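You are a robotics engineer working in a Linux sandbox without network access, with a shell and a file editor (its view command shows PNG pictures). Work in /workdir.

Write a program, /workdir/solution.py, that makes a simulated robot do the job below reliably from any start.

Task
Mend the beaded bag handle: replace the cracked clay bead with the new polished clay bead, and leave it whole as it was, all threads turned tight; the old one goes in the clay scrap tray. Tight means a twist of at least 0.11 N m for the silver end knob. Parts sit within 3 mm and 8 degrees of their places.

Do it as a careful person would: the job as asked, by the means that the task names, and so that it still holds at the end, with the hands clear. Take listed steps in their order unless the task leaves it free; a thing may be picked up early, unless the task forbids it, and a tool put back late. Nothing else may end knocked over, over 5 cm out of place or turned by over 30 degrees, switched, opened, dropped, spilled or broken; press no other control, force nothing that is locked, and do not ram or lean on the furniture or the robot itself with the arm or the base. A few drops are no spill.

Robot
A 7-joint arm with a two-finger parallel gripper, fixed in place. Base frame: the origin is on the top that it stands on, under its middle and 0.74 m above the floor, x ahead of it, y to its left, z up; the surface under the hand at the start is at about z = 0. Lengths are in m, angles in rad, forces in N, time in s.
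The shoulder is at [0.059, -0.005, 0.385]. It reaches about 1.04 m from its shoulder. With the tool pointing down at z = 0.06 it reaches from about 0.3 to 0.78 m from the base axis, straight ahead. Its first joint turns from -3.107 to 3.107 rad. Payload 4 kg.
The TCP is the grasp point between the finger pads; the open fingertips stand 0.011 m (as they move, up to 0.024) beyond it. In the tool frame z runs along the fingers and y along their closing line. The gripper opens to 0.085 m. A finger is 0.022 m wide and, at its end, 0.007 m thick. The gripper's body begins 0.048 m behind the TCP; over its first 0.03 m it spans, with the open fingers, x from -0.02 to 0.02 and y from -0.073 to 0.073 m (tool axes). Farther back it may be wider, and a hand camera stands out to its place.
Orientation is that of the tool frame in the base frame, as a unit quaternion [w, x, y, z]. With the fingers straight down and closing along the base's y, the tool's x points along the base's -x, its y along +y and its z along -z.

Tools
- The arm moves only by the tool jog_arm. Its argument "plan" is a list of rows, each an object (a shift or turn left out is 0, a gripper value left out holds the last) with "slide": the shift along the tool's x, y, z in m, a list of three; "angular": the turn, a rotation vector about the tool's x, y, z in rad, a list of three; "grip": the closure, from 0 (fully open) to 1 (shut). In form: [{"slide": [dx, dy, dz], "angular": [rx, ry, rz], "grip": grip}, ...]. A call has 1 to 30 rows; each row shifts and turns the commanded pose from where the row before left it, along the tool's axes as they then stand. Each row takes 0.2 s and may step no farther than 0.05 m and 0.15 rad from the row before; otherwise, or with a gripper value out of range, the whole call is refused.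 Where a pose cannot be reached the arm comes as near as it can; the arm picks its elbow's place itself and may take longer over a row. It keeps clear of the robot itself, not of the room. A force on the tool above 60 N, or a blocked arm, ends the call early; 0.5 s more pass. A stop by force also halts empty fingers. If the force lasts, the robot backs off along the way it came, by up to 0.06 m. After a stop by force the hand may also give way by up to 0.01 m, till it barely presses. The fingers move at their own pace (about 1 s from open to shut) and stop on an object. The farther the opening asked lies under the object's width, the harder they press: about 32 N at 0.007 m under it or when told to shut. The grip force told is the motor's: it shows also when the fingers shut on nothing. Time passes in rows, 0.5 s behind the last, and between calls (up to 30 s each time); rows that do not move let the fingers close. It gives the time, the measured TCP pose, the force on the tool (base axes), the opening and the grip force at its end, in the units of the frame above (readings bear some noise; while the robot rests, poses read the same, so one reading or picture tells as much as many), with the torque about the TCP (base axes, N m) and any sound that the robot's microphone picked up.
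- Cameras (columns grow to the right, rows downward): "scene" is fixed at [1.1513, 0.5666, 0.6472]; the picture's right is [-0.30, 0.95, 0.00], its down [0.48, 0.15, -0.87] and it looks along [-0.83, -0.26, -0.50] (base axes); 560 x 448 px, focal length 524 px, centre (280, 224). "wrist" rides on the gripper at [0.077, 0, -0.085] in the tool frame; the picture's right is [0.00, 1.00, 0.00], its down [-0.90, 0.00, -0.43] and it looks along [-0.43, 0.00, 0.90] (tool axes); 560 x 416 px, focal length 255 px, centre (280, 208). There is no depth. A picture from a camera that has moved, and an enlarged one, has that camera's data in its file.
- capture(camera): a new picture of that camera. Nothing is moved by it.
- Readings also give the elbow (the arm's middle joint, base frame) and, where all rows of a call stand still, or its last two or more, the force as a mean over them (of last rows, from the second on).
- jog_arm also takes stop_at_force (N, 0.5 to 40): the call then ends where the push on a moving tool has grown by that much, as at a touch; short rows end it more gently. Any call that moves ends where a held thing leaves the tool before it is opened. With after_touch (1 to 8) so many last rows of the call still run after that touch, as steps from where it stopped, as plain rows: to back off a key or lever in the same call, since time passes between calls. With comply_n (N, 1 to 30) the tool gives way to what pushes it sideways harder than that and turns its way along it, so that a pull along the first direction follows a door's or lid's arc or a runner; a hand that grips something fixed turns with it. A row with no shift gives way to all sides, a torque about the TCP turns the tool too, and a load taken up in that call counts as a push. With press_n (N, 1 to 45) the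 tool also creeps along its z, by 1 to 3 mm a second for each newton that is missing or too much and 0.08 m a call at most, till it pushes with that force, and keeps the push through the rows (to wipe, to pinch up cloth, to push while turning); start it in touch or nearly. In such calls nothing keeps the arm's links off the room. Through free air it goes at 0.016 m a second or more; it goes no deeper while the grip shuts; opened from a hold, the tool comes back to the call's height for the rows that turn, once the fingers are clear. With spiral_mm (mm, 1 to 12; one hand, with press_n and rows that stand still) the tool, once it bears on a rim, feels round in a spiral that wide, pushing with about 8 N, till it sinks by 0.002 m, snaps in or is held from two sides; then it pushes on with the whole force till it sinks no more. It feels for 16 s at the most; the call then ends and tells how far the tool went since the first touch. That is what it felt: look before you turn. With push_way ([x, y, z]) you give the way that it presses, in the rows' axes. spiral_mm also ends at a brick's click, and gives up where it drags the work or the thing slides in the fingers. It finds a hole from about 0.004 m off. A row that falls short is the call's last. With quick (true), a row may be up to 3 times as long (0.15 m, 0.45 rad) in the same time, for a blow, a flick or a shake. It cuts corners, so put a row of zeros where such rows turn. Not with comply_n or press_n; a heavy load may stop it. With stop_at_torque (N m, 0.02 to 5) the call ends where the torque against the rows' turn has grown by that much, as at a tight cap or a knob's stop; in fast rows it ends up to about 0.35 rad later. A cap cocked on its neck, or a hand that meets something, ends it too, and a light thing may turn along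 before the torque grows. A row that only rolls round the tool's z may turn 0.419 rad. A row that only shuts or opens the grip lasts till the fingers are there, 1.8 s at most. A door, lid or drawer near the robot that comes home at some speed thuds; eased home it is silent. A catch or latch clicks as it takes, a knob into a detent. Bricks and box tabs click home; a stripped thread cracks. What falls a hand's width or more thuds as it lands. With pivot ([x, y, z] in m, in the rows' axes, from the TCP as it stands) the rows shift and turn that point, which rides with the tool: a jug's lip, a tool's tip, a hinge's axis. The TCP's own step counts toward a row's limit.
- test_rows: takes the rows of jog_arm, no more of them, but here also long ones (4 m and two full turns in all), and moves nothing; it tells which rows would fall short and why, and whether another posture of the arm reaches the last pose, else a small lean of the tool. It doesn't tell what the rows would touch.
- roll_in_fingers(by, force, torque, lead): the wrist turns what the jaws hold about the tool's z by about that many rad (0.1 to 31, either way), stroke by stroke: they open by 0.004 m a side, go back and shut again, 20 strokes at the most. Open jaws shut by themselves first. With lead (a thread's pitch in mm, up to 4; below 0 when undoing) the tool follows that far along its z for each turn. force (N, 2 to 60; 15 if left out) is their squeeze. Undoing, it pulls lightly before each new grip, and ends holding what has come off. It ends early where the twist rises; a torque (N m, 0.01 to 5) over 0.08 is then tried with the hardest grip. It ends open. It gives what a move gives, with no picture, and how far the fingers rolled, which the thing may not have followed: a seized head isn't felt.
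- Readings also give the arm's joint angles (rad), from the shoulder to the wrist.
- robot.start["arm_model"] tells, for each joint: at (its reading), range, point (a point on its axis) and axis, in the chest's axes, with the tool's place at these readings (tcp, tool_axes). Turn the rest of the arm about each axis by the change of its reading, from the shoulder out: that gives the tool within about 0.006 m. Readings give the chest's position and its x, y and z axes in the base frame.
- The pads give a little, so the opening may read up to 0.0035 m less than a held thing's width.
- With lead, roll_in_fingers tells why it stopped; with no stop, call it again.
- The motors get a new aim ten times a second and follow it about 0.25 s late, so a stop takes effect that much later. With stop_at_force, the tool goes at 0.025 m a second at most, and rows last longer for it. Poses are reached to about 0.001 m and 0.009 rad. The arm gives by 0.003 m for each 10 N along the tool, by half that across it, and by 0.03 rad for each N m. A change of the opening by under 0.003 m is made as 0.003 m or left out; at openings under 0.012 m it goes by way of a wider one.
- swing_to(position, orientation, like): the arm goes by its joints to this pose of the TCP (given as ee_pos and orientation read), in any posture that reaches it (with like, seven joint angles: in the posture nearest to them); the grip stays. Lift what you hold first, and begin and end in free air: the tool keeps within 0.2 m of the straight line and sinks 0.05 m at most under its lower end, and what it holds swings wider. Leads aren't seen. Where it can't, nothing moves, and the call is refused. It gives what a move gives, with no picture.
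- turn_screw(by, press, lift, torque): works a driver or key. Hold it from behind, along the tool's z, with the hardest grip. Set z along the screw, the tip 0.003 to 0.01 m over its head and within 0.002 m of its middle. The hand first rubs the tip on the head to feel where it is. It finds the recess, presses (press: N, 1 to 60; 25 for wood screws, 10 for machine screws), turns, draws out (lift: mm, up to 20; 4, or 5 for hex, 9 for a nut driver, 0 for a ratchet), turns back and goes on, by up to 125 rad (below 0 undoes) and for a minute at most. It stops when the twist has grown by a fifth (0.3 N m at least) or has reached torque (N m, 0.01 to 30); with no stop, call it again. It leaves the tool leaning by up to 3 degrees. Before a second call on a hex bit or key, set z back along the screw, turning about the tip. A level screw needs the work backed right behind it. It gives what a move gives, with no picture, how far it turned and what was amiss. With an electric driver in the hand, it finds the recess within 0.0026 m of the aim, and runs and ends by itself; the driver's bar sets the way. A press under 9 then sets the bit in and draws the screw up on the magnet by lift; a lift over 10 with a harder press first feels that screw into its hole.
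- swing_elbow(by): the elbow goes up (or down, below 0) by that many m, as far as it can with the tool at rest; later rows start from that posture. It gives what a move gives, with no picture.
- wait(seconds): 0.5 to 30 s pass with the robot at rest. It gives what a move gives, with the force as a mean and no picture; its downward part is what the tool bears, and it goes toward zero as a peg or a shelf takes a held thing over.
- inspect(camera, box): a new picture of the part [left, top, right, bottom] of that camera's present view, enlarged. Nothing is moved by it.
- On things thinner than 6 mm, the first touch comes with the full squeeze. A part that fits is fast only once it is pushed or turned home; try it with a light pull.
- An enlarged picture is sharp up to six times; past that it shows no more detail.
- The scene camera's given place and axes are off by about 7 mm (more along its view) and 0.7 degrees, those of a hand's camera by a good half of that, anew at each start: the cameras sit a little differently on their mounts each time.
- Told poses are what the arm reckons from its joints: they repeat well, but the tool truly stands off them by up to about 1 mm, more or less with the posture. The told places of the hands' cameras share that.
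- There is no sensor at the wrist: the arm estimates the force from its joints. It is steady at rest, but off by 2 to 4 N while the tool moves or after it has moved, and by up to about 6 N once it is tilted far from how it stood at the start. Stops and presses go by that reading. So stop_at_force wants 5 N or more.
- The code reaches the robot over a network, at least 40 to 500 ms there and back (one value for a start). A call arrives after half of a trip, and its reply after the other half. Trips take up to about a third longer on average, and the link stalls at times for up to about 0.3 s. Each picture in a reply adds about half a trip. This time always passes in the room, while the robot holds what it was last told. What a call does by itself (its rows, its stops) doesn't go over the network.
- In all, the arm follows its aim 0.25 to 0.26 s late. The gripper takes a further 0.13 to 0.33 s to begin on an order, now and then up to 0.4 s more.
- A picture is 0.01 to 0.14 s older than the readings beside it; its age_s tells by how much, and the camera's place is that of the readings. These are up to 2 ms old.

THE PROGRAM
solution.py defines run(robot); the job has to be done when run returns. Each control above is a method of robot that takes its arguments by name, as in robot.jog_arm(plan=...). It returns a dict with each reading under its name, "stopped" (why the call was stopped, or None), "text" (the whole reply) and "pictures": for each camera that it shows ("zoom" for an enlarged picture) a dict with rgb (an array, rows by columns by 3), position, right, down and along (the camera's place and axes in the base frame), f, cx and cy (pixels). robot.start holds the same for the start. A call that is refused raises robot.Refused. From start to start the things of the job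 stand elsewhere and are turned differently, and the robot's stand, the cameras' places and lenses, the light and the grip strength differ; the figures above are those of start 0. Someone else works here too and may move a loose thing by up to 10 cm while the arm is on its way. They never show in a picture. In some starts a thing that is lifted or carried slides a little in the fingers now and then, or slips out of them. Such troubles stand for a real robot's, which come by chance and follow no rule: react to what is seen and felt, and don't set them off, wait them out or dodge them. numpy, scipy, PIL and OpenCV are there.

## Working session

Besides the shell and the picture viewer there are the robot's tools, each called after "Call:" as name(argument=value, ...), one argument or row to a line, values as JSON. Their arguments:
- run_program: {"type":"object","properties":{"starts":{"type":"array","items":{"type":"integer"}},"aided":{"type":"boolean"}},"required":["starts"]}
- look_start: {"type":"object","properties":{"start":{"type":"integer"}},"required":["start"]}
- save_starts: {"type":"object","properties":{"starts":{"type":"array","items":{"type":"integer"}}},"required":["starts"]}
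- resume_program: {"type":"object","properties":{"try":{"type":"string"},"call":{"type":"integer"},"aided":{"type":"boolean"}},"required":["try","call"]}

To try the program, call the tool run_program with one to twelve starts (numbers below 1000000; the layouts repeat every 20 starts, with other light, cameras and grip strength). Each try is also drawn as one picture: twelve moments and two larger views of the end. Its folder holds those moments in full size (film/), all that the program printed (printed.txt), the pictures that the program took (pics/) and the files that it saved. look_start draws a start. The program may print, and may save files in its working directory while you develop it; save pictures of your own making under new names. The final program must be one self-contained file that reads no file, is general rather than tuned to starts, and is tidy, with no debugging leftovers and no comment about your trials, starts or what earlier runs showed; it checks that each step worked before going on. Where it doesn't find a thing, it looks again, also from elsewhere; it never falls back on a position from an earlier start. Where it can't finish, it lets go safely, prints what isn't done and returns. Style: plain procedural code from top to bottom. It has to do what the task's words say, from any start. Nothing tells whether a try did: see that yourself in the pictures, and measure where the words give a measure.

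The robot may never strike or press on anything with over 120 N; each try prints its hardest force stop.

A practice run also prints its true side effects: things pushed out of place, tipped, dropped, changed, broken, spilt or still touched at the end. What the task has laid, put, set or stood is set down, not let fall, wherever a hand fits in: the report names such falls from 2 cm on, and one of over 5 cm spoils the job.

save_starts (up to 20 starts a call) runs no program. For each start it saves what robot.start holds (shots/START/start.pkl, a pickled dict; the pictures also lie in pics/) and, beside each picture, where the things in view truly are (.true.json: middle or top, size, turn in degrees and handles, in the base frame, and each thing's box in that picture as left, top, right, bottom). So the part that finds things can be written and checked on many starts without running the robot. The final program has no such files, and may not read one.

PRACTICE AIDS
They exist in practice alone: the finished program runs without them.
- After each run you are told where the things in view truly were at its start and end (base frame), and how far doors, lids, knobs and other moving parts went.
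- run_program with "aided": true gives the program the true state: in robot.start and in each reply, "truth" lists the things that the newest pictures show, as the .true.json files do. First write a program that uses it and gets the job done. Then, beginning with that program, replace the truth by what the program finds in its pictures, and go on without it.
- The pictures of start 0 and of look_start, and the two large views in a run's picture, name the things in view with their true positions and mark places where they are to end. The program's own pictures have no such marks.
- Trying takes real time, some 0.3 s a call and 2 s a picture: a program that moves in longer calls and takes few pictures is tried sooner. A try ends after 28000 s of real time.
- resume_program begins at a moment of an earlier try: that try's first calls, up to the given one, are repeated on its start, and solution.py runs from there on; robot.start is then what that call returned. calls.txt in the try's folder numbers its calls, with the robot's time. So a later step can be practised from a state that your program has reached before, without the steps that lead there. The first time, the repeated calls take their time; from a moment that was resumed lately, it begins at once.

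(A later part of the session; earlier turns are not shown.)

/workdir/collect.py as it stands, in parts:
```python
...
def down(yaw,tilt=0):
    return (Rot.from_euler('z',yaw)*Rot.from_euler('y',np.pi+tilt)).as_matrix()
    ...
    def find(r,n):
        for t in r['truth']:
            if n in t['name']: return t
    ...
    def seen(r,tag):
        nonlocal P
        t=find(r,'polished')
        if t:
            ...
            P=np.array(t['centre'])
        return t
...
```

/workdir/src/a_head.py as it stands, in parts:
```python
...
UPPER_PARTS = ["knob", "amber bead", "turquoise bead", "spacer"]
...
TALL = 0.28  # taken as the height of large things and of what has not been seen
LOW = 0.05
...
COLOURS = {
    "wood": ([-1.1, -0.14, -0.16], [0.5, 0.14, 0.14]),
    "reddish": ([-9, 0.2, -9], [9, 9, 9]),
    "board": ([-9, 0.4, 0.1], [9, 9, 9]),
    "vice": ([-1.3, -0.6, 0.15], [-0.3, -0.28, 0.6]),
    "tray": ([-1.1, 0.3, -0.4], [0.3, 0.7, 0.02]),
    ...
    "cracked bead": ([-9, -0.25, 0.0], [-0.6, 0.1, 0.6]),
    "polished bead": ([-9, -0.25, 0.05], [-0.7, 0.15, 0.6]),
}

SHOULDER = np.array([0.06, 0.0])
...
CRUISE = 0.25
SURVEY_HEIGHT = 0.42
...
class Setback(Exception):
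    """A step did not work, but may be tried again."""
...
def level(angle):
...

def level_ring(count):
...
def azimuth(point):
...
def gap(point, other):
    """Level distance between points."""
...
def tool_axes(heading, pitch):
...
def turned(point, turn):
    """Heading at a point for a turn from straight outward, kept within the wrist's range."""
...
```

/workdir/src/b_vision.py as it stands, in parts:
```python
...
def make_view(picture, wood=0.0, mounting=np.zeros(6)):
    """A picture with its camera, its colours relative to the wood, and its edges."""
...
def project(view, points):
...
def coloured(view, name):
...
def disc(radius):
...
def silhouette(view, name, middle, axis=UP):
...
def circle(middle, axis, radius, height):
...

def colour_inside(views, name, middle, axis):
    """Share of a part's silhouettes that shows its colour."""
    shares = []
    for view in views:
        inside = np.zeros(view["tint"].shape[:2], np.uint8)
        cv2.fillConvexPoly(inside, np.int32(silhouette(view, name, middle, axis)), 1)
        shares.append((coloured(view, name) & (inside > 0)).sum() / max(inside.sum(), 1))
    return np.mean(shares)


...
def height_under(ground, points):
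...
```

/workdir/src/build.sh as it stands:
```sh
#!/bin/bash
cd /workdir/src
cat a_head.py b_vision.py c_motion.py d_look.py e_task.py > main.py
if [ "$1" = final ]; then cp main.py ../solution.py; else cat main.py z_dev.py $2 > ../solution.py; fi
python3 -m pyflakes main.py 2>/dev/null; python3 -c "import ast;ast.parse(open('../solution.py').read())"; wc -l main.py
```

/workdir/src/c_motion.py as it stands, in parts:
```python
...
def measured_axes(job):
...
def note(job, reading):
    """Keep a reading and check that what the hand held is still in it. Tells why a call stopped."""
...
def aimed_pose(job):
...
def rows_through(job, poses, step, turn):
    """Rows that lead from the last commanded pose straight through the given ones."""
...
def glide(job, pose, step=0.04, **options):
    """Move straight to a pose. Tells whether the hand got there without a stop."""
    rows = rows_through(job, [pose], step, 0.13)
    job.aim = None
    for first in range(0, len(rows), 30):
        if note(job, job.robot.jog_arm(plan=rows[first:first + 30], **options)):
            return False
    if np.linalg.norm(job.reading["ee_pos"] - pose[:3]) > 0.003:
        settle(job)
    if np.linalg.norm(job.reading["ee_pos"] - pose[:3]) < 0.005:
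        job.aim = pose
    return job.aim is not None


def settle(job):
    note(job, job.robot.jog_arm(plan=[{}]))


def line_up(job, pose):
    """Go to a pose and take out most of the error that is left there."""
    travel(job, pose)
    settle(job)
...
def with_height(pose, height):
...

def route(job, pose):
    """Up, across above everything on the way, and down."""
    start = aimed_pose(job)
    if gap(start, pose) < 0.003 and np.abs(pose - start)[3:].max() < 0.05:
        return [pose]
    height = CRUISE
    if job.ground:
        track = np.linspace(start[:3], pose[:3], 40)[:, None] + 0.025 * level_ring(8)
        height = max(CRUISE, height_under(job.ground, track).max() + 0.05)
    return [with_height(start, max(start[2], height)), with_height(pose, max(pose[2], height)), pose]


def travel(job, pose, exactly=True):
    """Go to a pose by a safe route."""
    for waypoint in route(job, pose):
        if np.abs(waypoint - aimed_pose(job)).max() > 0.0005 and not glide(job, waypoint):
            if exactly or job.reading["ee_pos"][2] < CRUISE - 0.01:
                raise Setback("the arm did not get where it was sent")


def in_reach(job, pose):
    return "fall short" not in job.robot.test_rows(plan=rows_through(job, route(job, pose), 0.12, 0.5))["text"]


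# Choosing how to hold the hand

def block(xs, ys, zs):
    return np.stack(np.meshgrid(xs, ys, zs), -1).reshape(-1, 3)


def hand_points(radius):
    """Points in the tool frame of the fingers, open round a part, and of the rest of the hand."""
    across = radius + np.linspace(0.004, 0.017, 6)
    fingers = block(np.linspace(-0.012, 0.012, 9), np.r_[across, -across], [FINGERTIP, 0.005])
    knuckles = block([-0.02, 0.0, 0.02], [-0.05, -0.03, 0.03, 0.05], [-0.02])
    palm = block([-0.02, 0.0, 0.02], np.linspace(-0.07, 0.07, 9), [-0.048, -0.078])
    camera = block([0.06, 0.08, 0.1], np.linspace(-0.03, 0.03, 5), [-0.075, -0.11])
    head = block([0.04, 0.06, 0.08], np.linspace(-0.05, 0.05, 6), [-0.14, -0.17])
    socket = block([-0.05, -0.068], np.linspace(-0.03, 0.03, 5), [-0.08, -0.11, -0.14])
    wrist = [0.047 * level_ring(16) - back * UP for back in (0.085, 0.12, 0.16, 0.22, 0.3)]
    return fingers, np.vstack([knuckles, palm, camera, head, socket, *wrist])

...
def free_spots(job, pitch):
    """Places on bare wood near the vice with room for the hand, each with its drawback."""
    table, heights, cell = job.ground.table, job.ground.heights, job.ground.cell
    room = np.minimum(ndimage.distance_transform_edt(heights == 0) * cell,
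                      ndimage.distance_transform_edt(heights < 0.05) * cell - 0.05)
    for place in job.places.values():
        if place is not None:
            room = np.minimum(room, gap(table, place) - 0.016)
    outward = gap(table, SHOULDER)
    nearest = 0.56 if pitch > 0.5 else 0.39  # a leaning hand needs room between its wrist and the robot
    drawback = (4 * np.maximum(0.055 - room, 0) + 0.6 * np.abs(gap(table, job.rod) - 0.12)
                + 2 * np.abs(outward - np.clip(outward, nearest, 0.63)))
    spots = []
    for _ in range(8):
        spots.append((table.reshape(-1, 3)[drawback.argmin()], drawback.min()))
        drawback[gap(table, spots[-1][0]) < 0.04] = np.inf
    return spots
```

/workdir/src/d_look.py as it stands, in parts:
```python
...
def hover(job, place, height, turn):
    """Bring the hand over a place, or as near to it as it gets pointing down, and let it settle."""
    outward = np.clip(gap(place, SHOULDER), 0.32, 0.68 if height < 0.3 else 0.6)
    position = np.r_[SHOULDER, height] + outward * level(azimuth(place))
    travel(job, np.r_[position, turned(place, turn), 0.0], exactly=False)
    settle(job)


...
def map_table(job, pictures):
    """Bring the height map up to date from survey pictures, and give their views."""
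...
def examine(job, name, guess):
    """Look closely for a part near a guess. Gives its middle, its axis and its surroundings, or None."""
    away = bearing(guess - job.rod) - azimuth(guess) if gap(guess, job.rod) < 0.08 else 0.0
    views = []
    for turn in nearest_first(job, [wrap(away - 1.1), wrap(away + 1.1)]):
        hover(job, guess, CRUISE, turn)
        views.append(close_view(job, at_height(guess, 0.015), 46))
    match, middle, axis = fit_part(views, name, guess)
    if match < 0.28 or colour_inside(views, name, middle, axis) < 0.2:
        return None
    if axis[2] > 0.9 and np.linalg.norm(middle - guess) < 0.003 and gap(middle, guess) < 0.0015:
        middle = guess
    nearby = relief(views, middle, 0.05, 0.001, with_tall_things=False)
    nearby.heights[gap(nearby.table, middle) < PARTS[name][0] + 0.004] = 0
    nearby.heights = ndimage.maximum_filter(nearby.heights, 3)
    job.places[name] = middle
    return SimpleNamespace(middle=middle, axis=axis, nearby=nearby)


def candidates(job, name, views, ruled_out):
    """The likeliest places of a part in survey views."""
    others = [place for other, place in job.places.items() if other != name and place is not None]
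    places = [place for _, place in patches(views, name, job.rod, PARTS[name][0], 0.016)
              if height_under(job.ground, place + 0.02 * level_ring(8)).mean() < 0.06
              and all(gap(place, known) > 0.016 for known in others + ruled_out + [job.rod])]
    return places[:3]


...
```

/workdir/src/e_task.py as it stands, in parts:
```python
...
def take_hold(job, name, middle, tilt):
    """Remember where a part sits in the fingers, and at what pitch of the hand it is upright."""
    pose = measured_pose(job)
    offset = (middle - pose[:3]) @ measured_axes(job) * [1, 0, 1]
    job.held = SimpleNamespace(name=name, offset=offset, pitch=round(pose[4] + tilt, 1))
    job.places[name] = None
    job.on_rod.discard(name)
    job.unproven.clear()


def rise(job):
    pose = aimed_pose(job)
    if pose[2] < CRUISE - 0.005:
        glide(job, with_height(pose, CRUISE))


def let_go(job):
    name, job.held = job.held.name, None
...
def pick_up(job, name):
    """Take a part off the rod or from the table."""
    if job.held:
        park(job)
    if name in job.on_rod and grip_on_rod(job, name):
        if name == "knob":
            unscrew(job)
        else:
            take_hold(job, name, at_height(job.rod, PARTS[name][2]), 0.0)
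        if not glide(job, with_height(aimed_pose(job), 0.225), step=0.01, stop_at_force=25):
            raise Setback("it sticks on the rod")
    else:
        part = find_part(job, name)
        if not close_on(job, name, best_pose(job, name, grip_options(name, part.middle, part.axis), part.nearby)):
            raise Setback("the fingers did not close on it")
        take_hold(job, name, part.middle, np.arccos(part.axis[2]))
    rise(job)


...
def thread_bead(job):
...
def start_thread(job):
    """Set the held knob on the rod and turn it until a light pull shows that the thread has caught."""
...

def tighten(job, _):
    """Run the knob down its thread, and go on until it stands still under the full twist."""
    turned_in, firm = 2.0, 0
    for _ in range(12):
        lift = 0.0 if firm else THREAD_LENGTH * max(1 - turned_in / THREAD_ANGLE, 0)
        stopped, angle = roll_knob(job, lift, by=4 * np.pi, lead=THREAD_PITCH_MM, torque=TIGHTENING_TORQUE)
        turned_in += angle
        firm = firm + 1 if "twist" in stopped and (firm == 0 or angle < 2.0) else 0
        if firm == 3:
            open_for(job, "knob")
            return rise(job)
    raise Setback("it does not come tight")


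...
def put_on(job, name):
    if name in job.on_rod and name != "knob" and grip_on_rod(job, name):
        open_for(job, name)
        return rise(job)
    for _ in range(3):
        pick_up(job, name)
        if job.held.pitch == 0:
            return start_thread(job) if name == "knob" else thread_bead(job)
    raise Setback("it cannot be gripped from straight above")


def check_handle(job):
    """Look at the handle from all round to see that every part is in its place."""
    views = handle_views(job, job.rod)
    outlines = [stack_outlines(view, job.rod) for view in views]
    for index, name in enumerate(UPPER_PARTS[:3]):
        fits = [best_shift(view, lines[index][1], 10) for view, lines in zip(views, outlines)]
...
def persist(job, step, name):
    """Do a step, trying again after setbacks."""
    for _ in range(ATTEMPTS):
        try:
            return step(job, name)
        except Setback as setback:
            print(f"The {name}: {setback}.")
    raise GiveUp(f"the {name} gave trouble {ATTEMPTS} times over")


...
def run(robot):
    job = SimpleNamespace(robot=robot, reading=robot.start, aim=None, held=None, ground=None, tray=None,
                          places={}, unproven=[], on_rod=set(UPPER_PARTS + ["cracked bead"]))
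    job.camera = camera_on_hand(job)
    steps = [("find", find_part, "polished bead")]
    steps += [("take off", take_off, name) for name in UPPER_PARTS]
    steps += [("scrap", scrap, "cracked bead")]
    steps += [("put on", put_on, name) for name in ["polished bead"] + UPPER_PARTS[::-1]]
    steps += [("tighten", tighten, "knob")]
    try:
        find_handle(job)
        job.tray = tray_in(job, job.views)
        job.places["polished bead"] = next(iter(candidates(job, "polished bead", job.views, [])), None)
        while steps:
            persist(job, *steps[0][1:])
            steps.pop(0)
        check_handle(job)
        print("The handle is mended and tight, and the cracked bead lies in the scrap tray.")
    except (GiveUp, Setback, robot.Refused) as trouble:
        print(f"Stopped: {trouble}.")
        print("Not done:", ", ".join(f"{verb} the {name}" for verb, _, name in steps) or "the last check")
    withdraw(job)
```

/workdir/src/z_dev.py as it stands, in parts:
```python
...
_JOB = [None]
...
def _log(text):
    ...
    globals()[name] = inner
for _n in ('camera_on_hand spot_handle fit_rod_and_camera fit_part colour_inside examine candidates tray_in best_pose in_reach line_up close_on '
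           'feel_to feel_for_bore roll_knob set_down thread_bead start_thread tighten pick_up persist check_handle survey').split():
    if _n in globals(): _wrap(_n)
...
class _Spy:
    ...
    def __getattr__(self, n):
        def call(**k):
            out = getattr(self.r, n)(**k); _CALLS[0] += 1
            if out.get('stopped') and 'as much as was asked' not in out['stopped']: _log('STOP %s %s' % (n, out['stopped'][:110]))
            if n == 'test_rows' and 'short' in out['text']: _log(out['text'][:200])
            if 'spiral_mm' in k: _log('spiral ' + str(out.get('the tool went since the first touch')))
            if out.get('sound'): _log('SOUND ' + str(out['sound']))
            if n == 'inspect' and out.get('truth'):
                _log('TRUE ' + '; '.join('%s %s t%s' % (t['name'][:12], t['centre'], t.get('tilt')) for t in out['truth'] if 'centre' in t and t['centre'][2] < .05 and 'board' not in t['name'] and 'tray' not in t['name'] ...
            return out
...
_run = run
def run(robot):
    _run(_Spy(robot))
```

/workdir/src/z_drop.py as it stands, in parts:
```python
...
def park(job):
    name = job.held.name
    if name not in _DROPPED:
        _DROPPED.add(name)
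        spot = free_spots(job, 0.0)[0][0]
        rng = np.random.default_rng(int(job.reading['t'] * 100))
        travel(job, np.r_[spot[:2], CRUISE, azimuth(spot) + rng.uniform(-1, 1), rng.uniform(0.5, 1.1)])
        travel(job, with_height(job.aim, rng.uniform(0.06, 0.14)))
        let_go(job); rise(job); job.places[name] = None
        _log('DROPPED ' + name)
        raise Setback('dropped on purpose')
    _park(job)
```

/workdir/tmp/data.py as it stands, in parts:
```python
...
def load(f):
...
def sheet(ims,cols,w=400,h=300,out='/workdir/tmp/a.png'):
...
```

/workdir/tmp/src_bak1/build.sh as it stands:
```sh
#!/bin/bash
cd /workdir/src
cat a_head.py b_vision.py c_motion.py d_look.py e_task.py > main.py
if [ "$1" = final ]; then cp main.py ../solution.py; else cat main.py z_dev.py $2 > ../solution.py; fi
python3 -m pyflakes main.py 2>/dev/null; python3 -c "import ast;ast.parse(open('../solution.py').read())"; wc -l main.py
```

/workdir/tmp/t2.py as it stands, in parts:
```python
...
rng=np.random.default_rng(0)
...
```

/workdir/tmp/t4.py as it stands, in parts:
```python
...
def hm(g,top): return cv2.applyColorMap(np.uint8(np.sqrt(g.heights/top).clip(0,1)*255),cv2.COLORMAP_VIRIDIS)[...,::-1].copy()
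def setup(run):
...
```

```bash
cd /workdir && python3 - <<'EOF'
import re,glob,collections
D=collections.defaultdict(list)
for f in sorted(glob.glob('runs/01[234]*/log.txt')):
    L=open(f,errors='ignore').read()
    for name,m,ax,c in re.findall(r'fit_part\((.*?) \[.*?-> \(([\d.]+) \[.*?\] (\[.*?\])\).*\n.*colour_inside.*-> ([\d.]+)',L):
        D[name].append((float(m),float(c),'L' if eval(ax)[2]<.9 else ''))
for n,v in D.items(): print(n,' '.join('%.2f/%.2f%s'%x for x in v))
EOF
cd tmp; cat > t12.py <<'EOF'
from t4 import *
ims=[]
for s in (1,9,16,19):
    fs,rod,mnt,wood,L=setup(f'013_start{s}')
    Z=[f for f in fs if 'zoom' in f]
    n=len(re.findall('fit_rod_and_camera',L))*4; Z=Z[n:]
    E=re.findall(r' c(\d+) fit_part\((.*?) (\[.*?\])\) -> \([\d.]+ (\[.*?\]) (\[.*?\])',L)
    for k,(c,name,g,p,ax) in enumerate(E):
        if 'clay' in name or 'cracked' in name or 'polished' in name:
            p,ax=np.array(eval(p)),np.array(eval(ax)); out=[]
            for f in Z[2*k:2*k+2]:
                v=make_view(load(f),wood,mnt); x,y=project(v,p).astype(int); ims.append(np.pad(load(f)['rgb'],((120,120),(120,120),(0,0)))[y:y+240,x:x+240])
                ins=np.zeros(v['tint'].shape[:2],np.uint8); cv2.fillConvexPoly(ins,np.int32(silhouette(v,name,p,ax)),1); ins=cv2.erode(ins,disc(6))>0
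                t=v['tint'][ins]; out.append('%.2f %.2f %.2f'%((t[:,0]>-.4).mean(),np.linalg.norm(v['edges'][ins],axis=1).mean(),np.median(t[:,0])))
            print(s,name,out)
sheet(ims,8,240,240)
EOF
python3 t12.py
```

```text
polished bead 0.65/0.77 0.65/0.77 0.54/0.72 0.54/0.73 0.64/0.76 0.54/0.78L 0.53/0.78L 0.65/0.72 0.65/0.72 0.68/0.73 0.65/0.73 0.57/0.66 0.56/0.67 0.54/0.78L 0.68/0.74 0.65/0.64 0.63/0.69 0.64/0.76 0.67/0.72 0.66/0.72 0.57/0.68
cracked bead 0.50/0.36 0.49/0.39 0.54/0.24 0.53/0.44 0.55/0.40 0.53/0.40
spacer 0.53/0.71 0.47/0.74 0.49/0.67 0.51/0.67 0.54/0.65 0.45/0.69
turquoise bead 0.59/0.80 0.60/0.84 0.59/0.84 0.61/0.84 0.58/0.84 0.58/0.84 0.67/0.82 0.67/0.81 0.69/0.80 0.70/0.83 0.66/0.75
amber bead 0.60/0.84 0.61/0.83 0.59/0.86 0.61/0.76
knob 0.32/0.56L 0.32/0.71 0.37/0.64 0.34/0.68 0.31/0.67 0.34/0.70 0.29/0.16L 0.30/0.19L 0.29/0.16L 0.29/0.15L 0.33/0.19L 0.33/0.17L 0.31/0.18L 0.28/0.16L 0.32/0.18L 0.29/0.17L 0.30/0.17L 0.30/0.16L 0.29/0.17L 0.34/0.59L 0.31/0.55L 0.36/0.07L 0.30/0.15L 0.39/0.14L 0.39/0.03L 0.29/0.14L 0.32/0.66
1 polished bead ['0.18 0.16 -1.19', '0.01 0.14 -1.33']
1 cracked bead ['0.34 0.22 -0.72', '0.41 0.21 -0.47']
1 polished bead ['0.01 0.13 -1.35', '0.15 0.16 -1.14']
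1 polished bead ['0.01 0.15 -1.27', '0.02 0.16 -1.29']
9 polished bead ['0.01 0.15 -1.40', '0.13 0.18 -1.33']
9 cracked bead ['0.38 0.22 -0.60', '0.35 0.20 -0.58']
9 polished bead ['0.01 0.15 -1.37', '0.11 0.18 -1.31']
16 polished bead ['0.01 0.15 -1.37', '0.04 0.18 -1.42']
16 cracked bead ['0.35 0.22 -0.59', '0.36 0.23 -0.68']
16 polished bead ['0.04 0.18 -1.42', '0.01 0.15 -1.38']
19 polished bead ['0.01 0.13 -1.28', '0.01 0.14 -1.37']
19 cracked bead ['0.39 0.23 -0.51', '0.36 0.23 -0.66']
19 polished bead ['0.01 0.14 -1.37', '0.01 0.12 -1.35']
```

View /workdir/tmp/a.png

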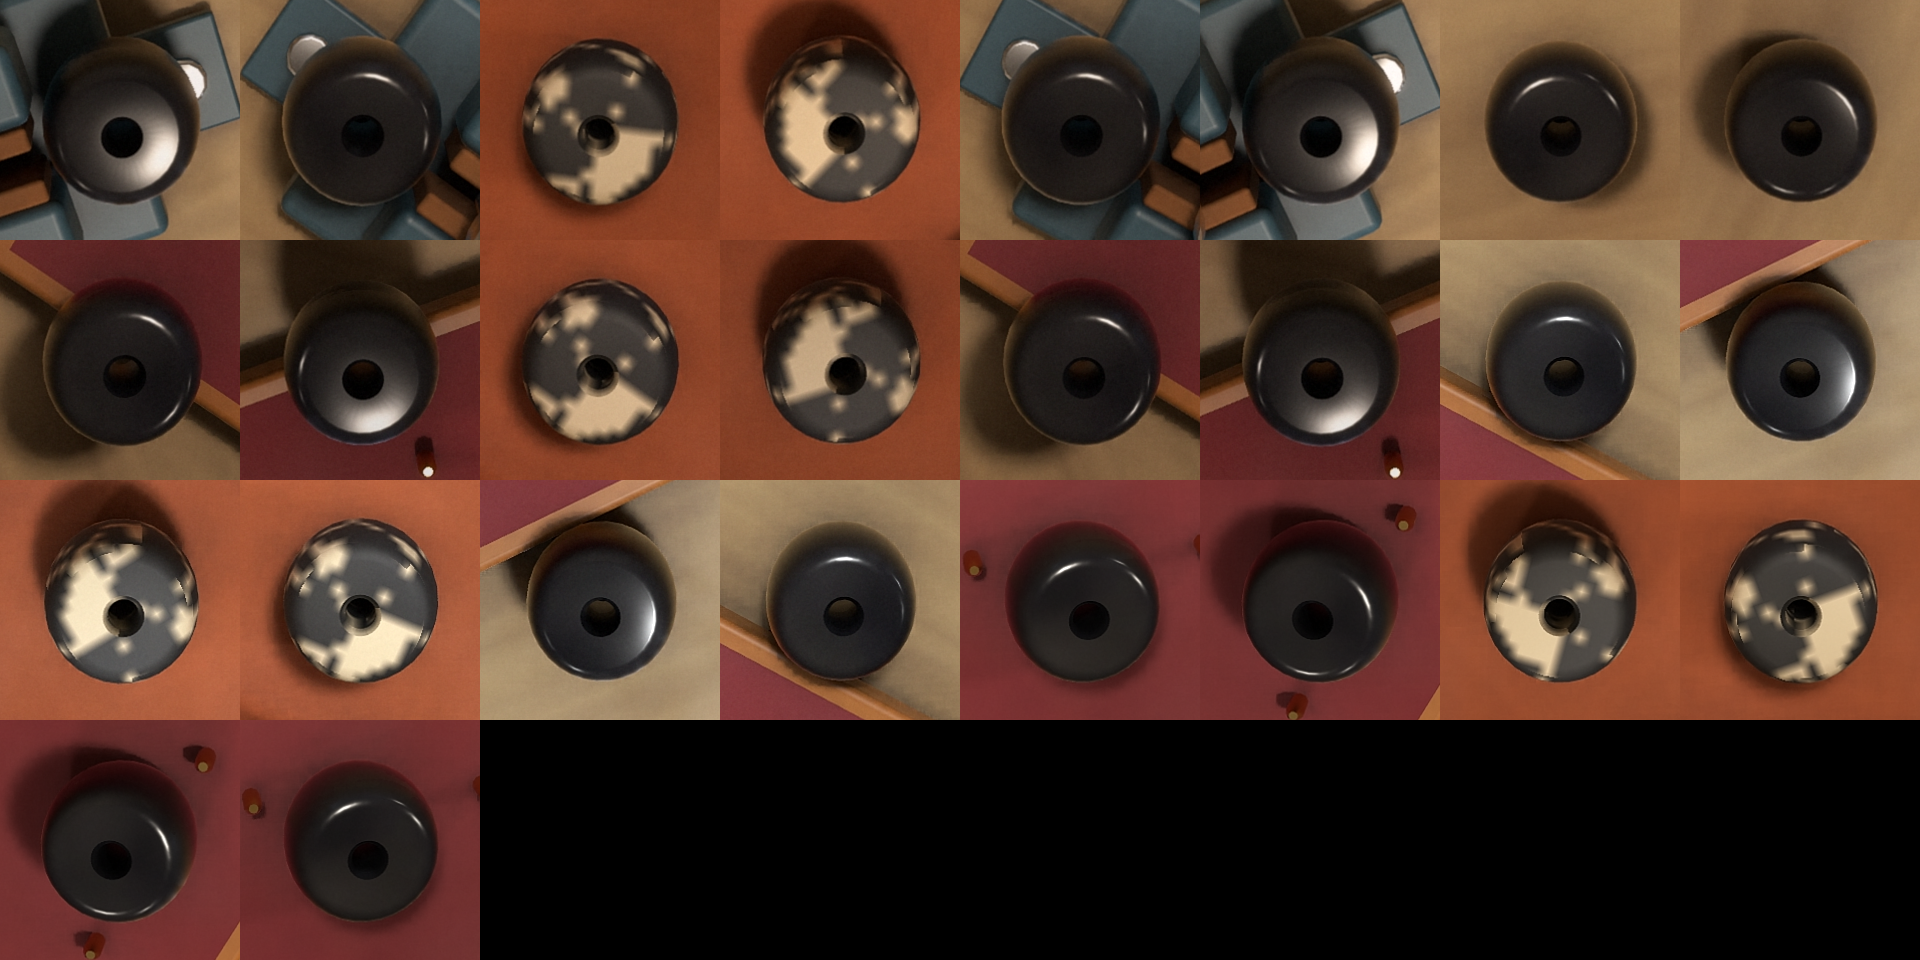

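```bash
cd /workdir/tmp; cat > t12.py <<'EOF'
from t4 import *
for run in ['013_start%d'%s for s in (0,1,9,11,16,19)]+['014_start%d'%s for s in (2,3,4,5,6,7,8)]:
    fs,rod,mnt,wood,L=setup(run)
    Z=sorted([f for f in fs if 'zoom' in f],key=lambda f:int(f.split('/')[-1].split('_')[0]))
    n=len(re.findall('fit_rod_and_camera',L))*4; Z=Z[n:]
    E=re.findall(r' c(\d+) fit_part\((.*?) (\[.*?\])\) -> \([\d.]+ (\[.*?\]) (\[.*?\])',L); seen=set()
    for k,(c,name,g,p,ax) in enumerate(E):
        if ('cracked' in name or 'polished' in name) and name not in seen:
            seen.add(name)
            p,ax=np.array(eval(p)),np.array(eval(ax)); out=[]
            V=[make_view(load(f),wood,mnt) for f in Z[2*k:2*k+2]]
            for b in (([-.4,-.2,-.1],[9,.1,.24]),([-.4,-.2,-.1],[9,.1,.2]),([-.3,-.2,-.1],[9,.1,.3]),([-.3,-9,-9],[9,9,9])):
                COLOURS['chip']=b; sh=[]
                for v in V:
                    ins=np.zeros(v['tint'].shape[:2],np.uint8); cv2.fillConvexPoly(ins,np.int32(silhouette(v,name,p,ax)),1)
                    sh.append(coloured(v,'chip')[ins>0].mean())
                out.append('%.2f/%.2f'%tuple(sh))
            print(run,name[:8],out)
EOF
python3 t12.py
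```

```text
013_start0 polished ['0.00/0.01', '0.00/0.01', '0.00/0.01', '0.00/0.01']
013_start0 cracked  ['0.36/0.33', '0.34/0.31', '0.32/0.30', '0.32/0.30']
013_start1 polished ['0.00/0.00', '0.00/0.00', '0.11/0.00', '0.14/0.01']
013_start1 cracked  ['0.31/0.35', '0.30/0.33', '0.28/0.32', '0.28/0.32']
013_start9 polished ['0.00/0.00', '0.00/0.00', '0.01/0.09', '0.01/0.10']
013_start9 cracked  ['0.34/0.31', '0.34/0.31', '0.31/0.28', '0.31/0.28']
013_start11 polished ['0.01/0.00', '0.01/0.00', '0.02/0.02', '0.03/0.02']
013_start11 cracked  ['0.39/0.35', '0.36/0.32', '0.35/0.33', '0.35/0.33']
013_start16 polished ['0.00/0.00', '0.00/0.00', '0.01/0.03', '0.01/0.03']
013_start16 cracked  ['0.31/0.32', '0.30/0.31', '0.28/0.28', '0.28/0.28']
013_start19 polished ['0.00/0.00', '0.00/0.00', '0.00/0.00', '0.01/0.01']
013_start19 cracked  ['0.34/0.32', '0.31/0.32', '0.30/0.29', '0.30/0.29']
014_start2 polished ['0.01/0.03', '0.01/0.03', '0.03/0.03', '0.04/0.03']
014_start3 polished ['0.01/0.01', '0.01/0.01', '0.19/0.01', '0.19/0.01']
014_start4 polished ['0.00/0.01', '0.00/0.01', '0.06/0.01', '0.08/0.02']
014_start5 polished ['0.00/0.02', '0.00/0.02', '0.02/0.02', '0.03/0.02']
014_start6 polished ['0.01/0.02', '0.01/0.02', '0.05/0.01', '0.06/0.02']
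014_start7 polished ['0.01/0.03', '0.01/0.03', '0.06/0.02', '0.08/0.03']
014_start8 polished ['0.00/0.00', '0.00/0.00', '0.07/0.01', '0.08/0.01']
```

```bash
cd /workdir/src && cat > ../tmp/ed.py <<'EOF'
def sub(f,a,b,n=1):
    f='/workdir/src/'+f
    s=open(f).read(); assert s.count(a)==n,(f,a,s.count(a)); open(f,'w').write(s.replace(a,b))
EOF
cd ../tmp && python3 - <<'EOF'
from ed import sub
sub('a_head.py','''    "polished bead": ([-9, -0.25, 0.05], [-0.7, 0.15, 0.6]),
''','''    "polished bead": ([-9, -0.25, 0.05], [-0.7, 0.15, 0.6]),
    "chipped clay": ([-0.4, -0.2, -0.1], [9, 0.1, 0.22]),
''')
sub('b_vision.py','''def colour_inside(views, name, middle, axis):
    """Share of a part's silhouettes that shows its colour."""
''','''def colour_inside(views, colour, name, middle, axis):
    """Share of a part's silhouettes that shows a colour."""
''')
sub('b_vision.py','''        shares.append((coloured(view, name) & (inside > 0)).sum() / max(inside.sum(), 1))
    return np.mean(shares)
''','''        shares.append((coloured(view, colour) & (inside > 0)).sum() / max(inside.sum(), 1))
    return np.mean(shares)


def recognised(views, name, match, middle, axis):
    """Whether a fit has the outline and the colours of the part."""
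    own, chipped = (colour_inside(views, colour, name, middle, axis) for colour in (name, "chipped clay"))
    if name == "cracked bead":
        return match > 0.28 and own > 0.15 and chipped > 0.1
    if name == "polished bead" and chipped > 0.1:
        return False
    return own > 0.38 and match > (0.21 if name == "knob" else 0.26)
''')
sub('d_look.py','''    if match < 0.28 or colour_inside(views, name, middle, axis) < 0.2:
''','''    if not recognised(views, name, match, middle, axis):
''')
# motion
sub('c_motion.py','''    rows = rows_through(job, [pose], step, 0.13)
    job.aim = None
    for first in range(0, len(rows), 30):
        if note(job, job.robot.jog_arm(plan=rows[first:first + 30], **options)):
            return False
    if np.linalg.norm(job.reading["ee_pos"] - pose[:3]) > 0.003:
        settle(job)
    if np.linalg.norm(job.reading["ee_pos"] - pose[:3]) < 0.005:
        job.aim = pose
    return job.aim is not None
''','''    rows = rows_through(job, [pose], step, 0.13)
    if len(rows) > 30:
        halfway = (aimed_pose(job) + pose) / 2
        return glide(job, halfway, step, **options) and glide(job, pose, step, **options)
    job.aim = None
    if note(job, job.robot.jog_arm(plan=rows, **options)):
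        return False
    if miss(job, pose) > 0.003:
        settle(job)
    if miss(job, pose) < 0.005:
        job.aim = pose
    return job.aim is not None


def miss(job, pose):
    """How far the hand is from a pose, with 0.01 rad counted as a millimetre."""
    angle = Rotation.from_matrix(measured_axes(job).T @ tool_axes(*pose[3:])).magnitude()
    return max(np.linalg.norm(job.reading["ee_pos"] - pose[:3]), 0.1 * angle)
''')
sub('c_motion.py','''def route(job, pose):
    """Up, across above everything on the way, and down."""
    start = aimed_pose(job)
    if gap(start, pose) < 0.003 and np.abs(pose - start)[3:].max() < 0.05:
        return [pose]
    height = CRUISE
    if job.ground:
        track = np.linspace(start[:3], pose[:3], 40)[:, None] + 0.025 * level_ring(8)
        height = max(CRUISE, height_under(job.ground, track).max() + 0.05)
    return''','''def safe_height(job, start, end):
    """The height at which the hand clears everything on the way between two places."""
    if job.ground is None:
        return CRUISE
    track = np.linspace(start[:3], end[:3], 40)[:, None] + np.vstack([0.025 * level_ring(8), 0.05 * level_ring(16)])
    return max(CRUISE, height_under(job.ground, track).max() + 0.05)


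def route(job, pose):
    """Up, across above everything on the way, and down."""
    start = aimed_pose(job)
    if gap(start, pose) < 0.003 and np.abs(pose - start)[3:].max() < 0.05:
        return [pose]
    height = safe_height(job, start, pose)
    return''')
sub('c_motion.py','''        if np.abs(waypoint - aimed_pose(job)).max() > 0.0005 and not glide(job, waypoint):
            if exactly or job.reading["ee_pos"][2] < CRUISE - 0.01:
                raise Setback("the arm did not get where it was sent")
''','''        if np.abs(waypoint - aimed_pose(job)).max() > 0.0005 and not glide(job, waypoint):
            if exactly or job.reading["stopped"] or job.reading["ee_pos"][2] < CRUISE - 0.01:
                raise Setback("the arm did not get where it was sent")
            return


def rise(job, height=CRUISE):
    pose = aimed_pose(job)
    if pose[2] < height - 0.005:
        glide(job, with_height(pose, height))


def straighten(job):
    """Swing the arm back to its plain posture if leaning the hand has left it twisted."""
    joints = job.reading["joint angles"]
    if abs(joints[2]) < 1.2 and abs(joints[4]) < 1.0 and joints[5] > 0.5:
        return
    rise(job, SURVEY_HEIGHT)
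    if job.reading["ee_pos"][2] > TALL + 0.09:
        heading = azimuth(job.rod)
        position = np.r_[SHOULDER, SURVEY_HEIGHT] + 0.48 * level(heading)
        orientation = np.roll(Rotation.from_matrix(tool_axes(heading, 0.0)).as_quat(), 1)
        job.aim = None
        note(job, job.robot.swing_to(position=position.tolist(), orientation=orientation.tolist(),
                                     like=[heading, 0.3, 0.0, 1.4, 0.0, 1.4, 0.0]))
''')
sub('e_task.py','''def rise(job):
    pose = aimed_pose(job)
    if pose[2] < CRUISE - 0.005:
        glide(job, with_height(pose, CRUISE))


''','')
sub('e_task.py','''    job.unproven.clear()
    rise(job)


def park''','''    job.unproven.clear()
    rise(job)
    straighten(job)


def park''')
sub('e_task.py','''        try:
            return step(job, name)
''','''        try:
            straighten(job)
            return step(job, name)
''')
sub('e_task.py','''            raise Setback("it sticks on the rod")
''','''            glide(job, aimed_pose(job) - [0, 0, 0.004, 0, 0])
            let_go(job)
            job.on_rod.add(name)
            raise Setback("it sticks on the rod")
''')
sub('d_look.py','''    outward = np.clip(gap(place, SHOULDER), 0.32, 0.68 if height < 0.3 else 0.6)
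    position = np.r_[SHOULDER, height] + outward * level(azimuth(place))
    travel(job, np.r_[position, turned(place, turn), 0.0], exactly=False)
''','''    outward = np.clip(gap(place, SHOULDER), 0.32, 0.68 if height < 0.3 else 0.6)
    position = np.r_[SHOULDER, 0.0] + outward * level(azimuth(place))
    position[2] = max(height, safe_height(job, position, position))
    travel(job, np.r_[position, turned(place, turn), 0.0], exactly=False)
''')
sub('d_look.py','''    if job.ground:
        ground.heights = np.where(ground.heights < TALL, ground.heights, job.ground.heights)
    job.ground = ground
''','''    tall = ndimage.binary_closing(ground.heights >= LOW, iterations=4)
    ground.heights[tall & (ground.heights < LOW)] = TALL
    if job.ground:
        # What was once seen to be tall stays so: from behind, a shaded card can look like the table.
        keep = (job.ground.seen & (job.ground.heights >= LOW)) | (ground.heights >= LOW)
        ground.heights[keep] = job.ground.heights[keep]
        ground.seen |= job.ground.seen
    job.ground = ground
''')
sub('c_motion.py','ndimage.distance_transform_edt(heights < 0.05)','ndimage.distance_transform_edt(heights < LOW)')
sub('d_look.py','''              if height_under(job.ground, place + 0.02 * level_ring(8)).mean() < 0.06
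''','''              if height_under(job.ground, place + 0.02 * level_ring(8)).mean() < 0.06 and gap(place, SHOULDER) < 0.85
''')
EOF
../src/build.sh; cat > t13.py <<'EOF'
from t4 import *
ims=[]
for run in ['014_start4','014_start7','014_start2','014_start3']:
    fs,rod,mnt,wood,L=setup(run)
    W=sorted([f for f in fs if 'wrist' in f and '000_' not in f],key=lambda f:int(f.split('/')[-1].split('_')[0]))
    job=SimpleNamespace(rod=rod,wood=wood,mounting=mnt,ground=None,places={})
    for i,k in enumerate(range(0,18,3)):
        P=[dict(load(f),rgb=load(f)['rgb'][:222]) for f in W[k:k+3]]
        V=map_table(job,P)
        im=hm(job.ground,.28)
        for c in candidates(job,'knob',V,[]): cv2.circle(im,(int((c[1]-rod[1]+.5)/.004),int((c[0]-rod[0]+.5)/.004)),3,(255,0,0),1)
        ims.append(im)
sheet(ims,6,320,320)
EOF
python3 t13.py
```

```text
1143 main.py
```

View /workdir/tmp/a.png

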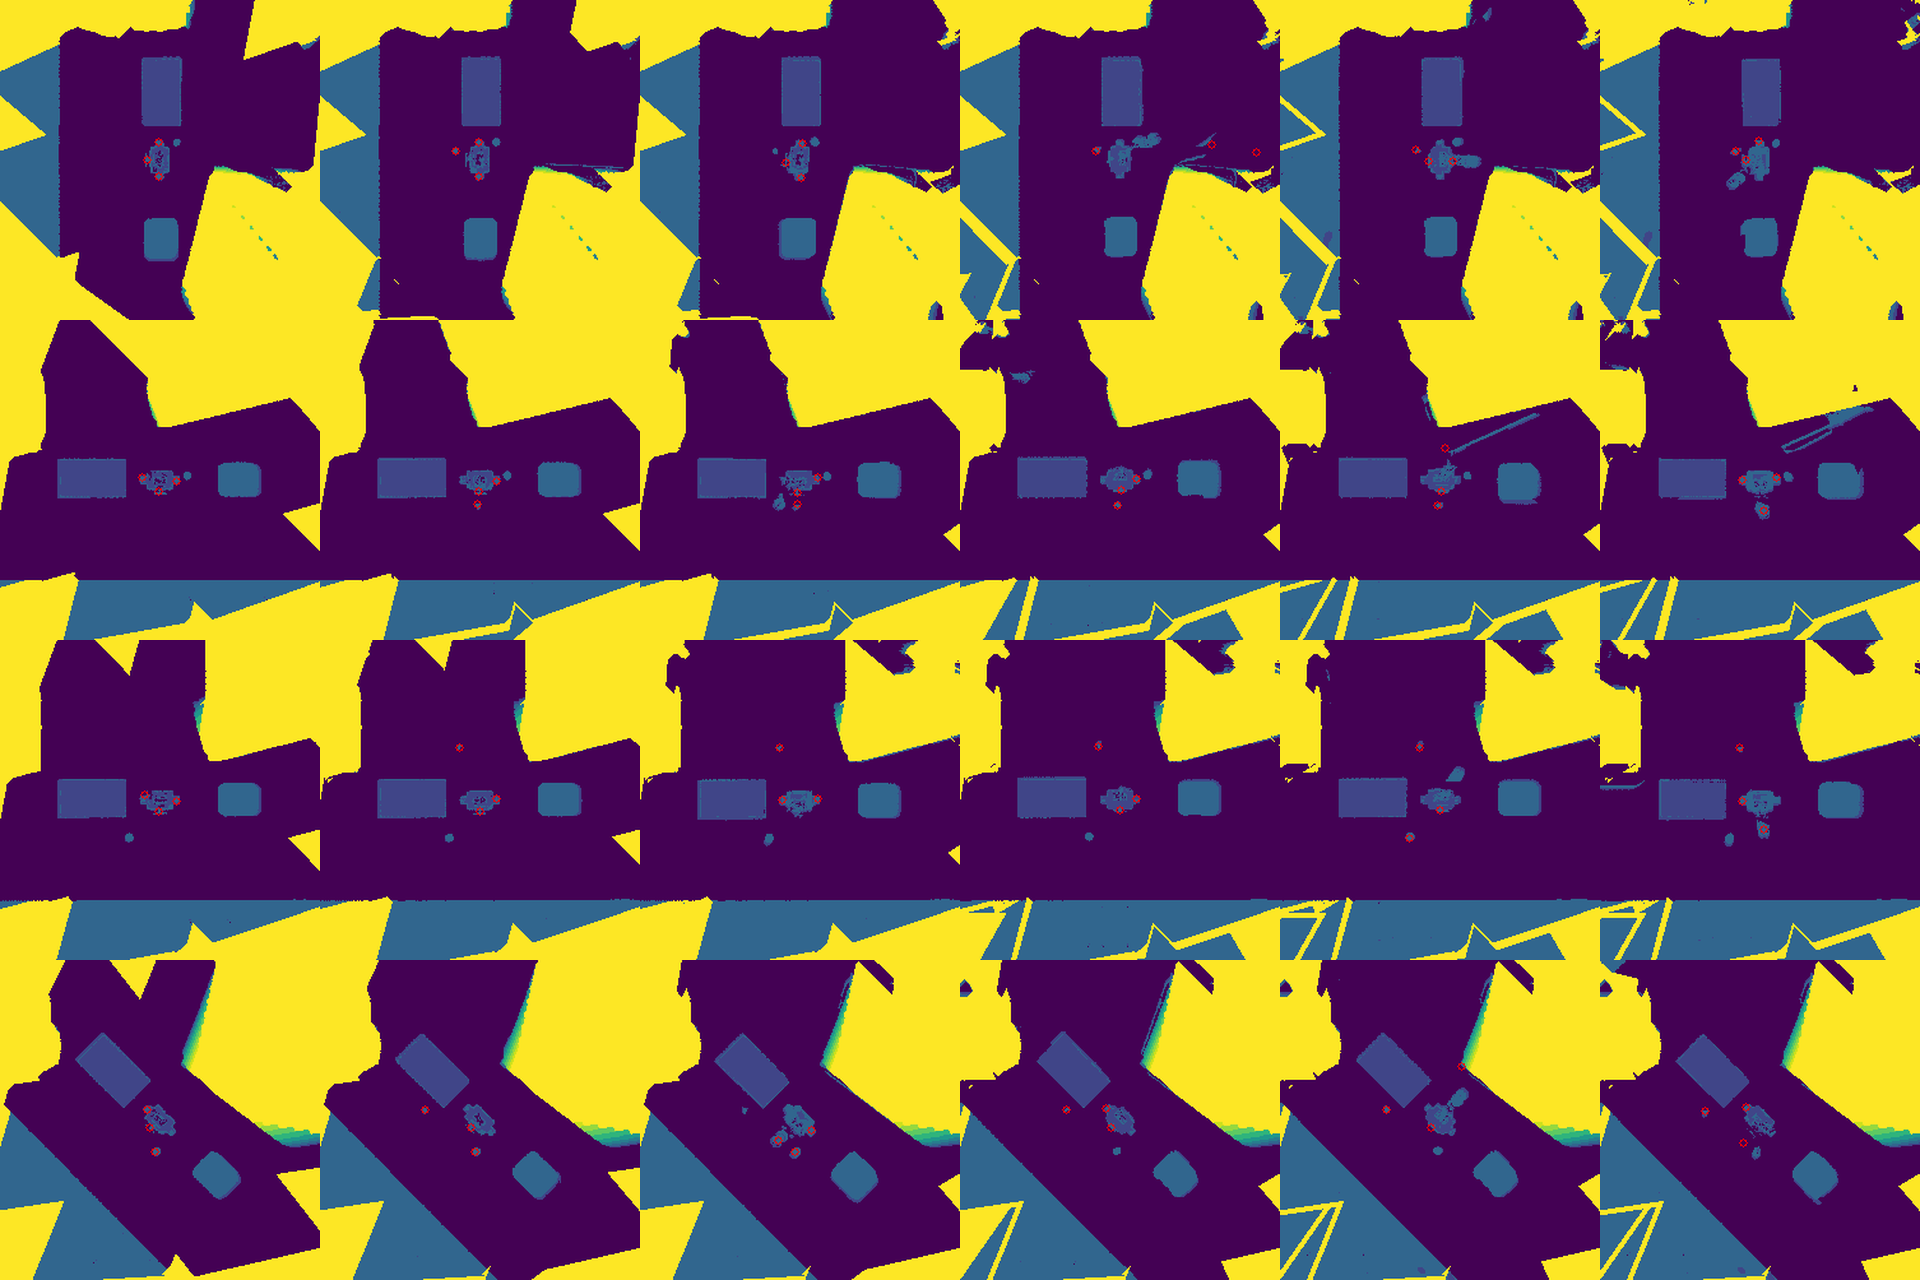

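```bash
cd /workdir/tmp && python3 - <<'EOF'
from ed import sub
sub('c_motion.py','''                raise Setback("the arm did not get where it was sent")
            return
''','''                raise Setback("the arm did not get where it was sent")
''')
sub('e_task.py','''def tighten(job, _):''','''def tighten(job):''')
sub('e_task.py','''        if job.held.pitch == 0:
            return start_thread(job) if name == "knob" else thread_bead(job)
    raise Setback("it cannot be gripped from straight above")
''','''        if job.held.pitch == 0:
            break
    else:
        raise Setback("it cannot be gripped from straight above")
    if name == "knob":
        start_thread(job)
        tighten(job)
    else:
        thread_bead(job)
''')
sub('e_task.py','''    steps += [("put on", put_on, name) for name in ["polished bead"] + UPPER_PARTS[::-1]]
    steps += [("tighten", tighten, "knob")]
''','''    steps += [("put on", put_on, name) for name in ["polished bead"] + UPPER_PARTS[:0:-1]]
    steps += [("put on and tighten", put_on, "knob")]
''')
sub('z_dev.py',"persist check_handle survey'","persist check_handle survey recognised'")
sub('z_dev.py',"camera_on_hand spot_handle","spot_handle")
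sub('z_dev.py','''            if 'spiral_mm' in k:''','''            if n == 'swing_to': _log('SWING from %s to %s' % (_JOB[0].reading['joint angles'], out['joint angles']))
            if n == 'jog_arm' and 'short' in out['text']: _log('SHORT %s j%s' % (out['text'][out['text'].find('short') - 40:][:160].replace('\\n', ' '), out['joint angles']))
            if 'spiral_mm' in k:''')
sub('z_dev.py','''    _run(_Spy(robot))
''','''    try: _run(_Spy(robot))
    except Exception:
        import traceback
        _log(traceback.format_exc()); print('CRASH', traceback.format_exc()[-200:])
''')
sub('z_drop.py','free_spots(job, 0.0)','free_spots(job, 1.0)')
sub('z_drop.py',"rng.uniform(-1, 1), rng.uniform(0.5, 1.1)","rng.uniform(-1.5, 1.5), rng.uniform(0.6, 1.0)")
EOF
cd ../src; sed -n '/^def pick_up/,/^def set_down/p' e_task.py; ./build.sh dev z_drop.py
```

```text
def pick_up(job, name):
    """Take a part off the rod or from the table."""
    if job.held:
        park(job)
    if name in job.on_rod and grip_on_rod(job, name):
        if name == "knob":
            unscrew(job)
        else:
            take_hold(job, name, at_height(job.rod, PARTS[name][2]), 0.0)
        if not glide(job, with_height(aimed_pose(job), 0.225), step=0.01, stop_at_force=25):
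            glide(job, aimed_pose(job) - [0, 0, 0.004, 0, 0])
            let_go(job)
            job.on_rod.add(name)
            raise Setback("it sticks on the rod")
    else:
        part = find_part(job, name)
        if not close_on(job, name, best_pose(job, name, grip_options(name, part.middle, part.axis), part.nearby)):
            raise Setback("the fingers did not close on it")
        take_hold(job, name, part.middle, np.arccos(part.axis[2]))
    rise(job)


def set_down(job, spots, pitches):
1148 main.py
```

```bash
cd /workdir/tmp && python3 - <<'EOF'
from ed import sub
sub('e_task.py','''        if not glide(job, with_height(aimed_pose(job), 0.225), step=0.01, stop_at_force=25):
''','''        glide(job, with_height(aimed_pose(job), 0.225), step=0.01, stop_at_force=25)
        if job.reading["stopped"]:
''')
EOF
../src/build.sh dev z_drop.py
```

```text
1149 main.py
```

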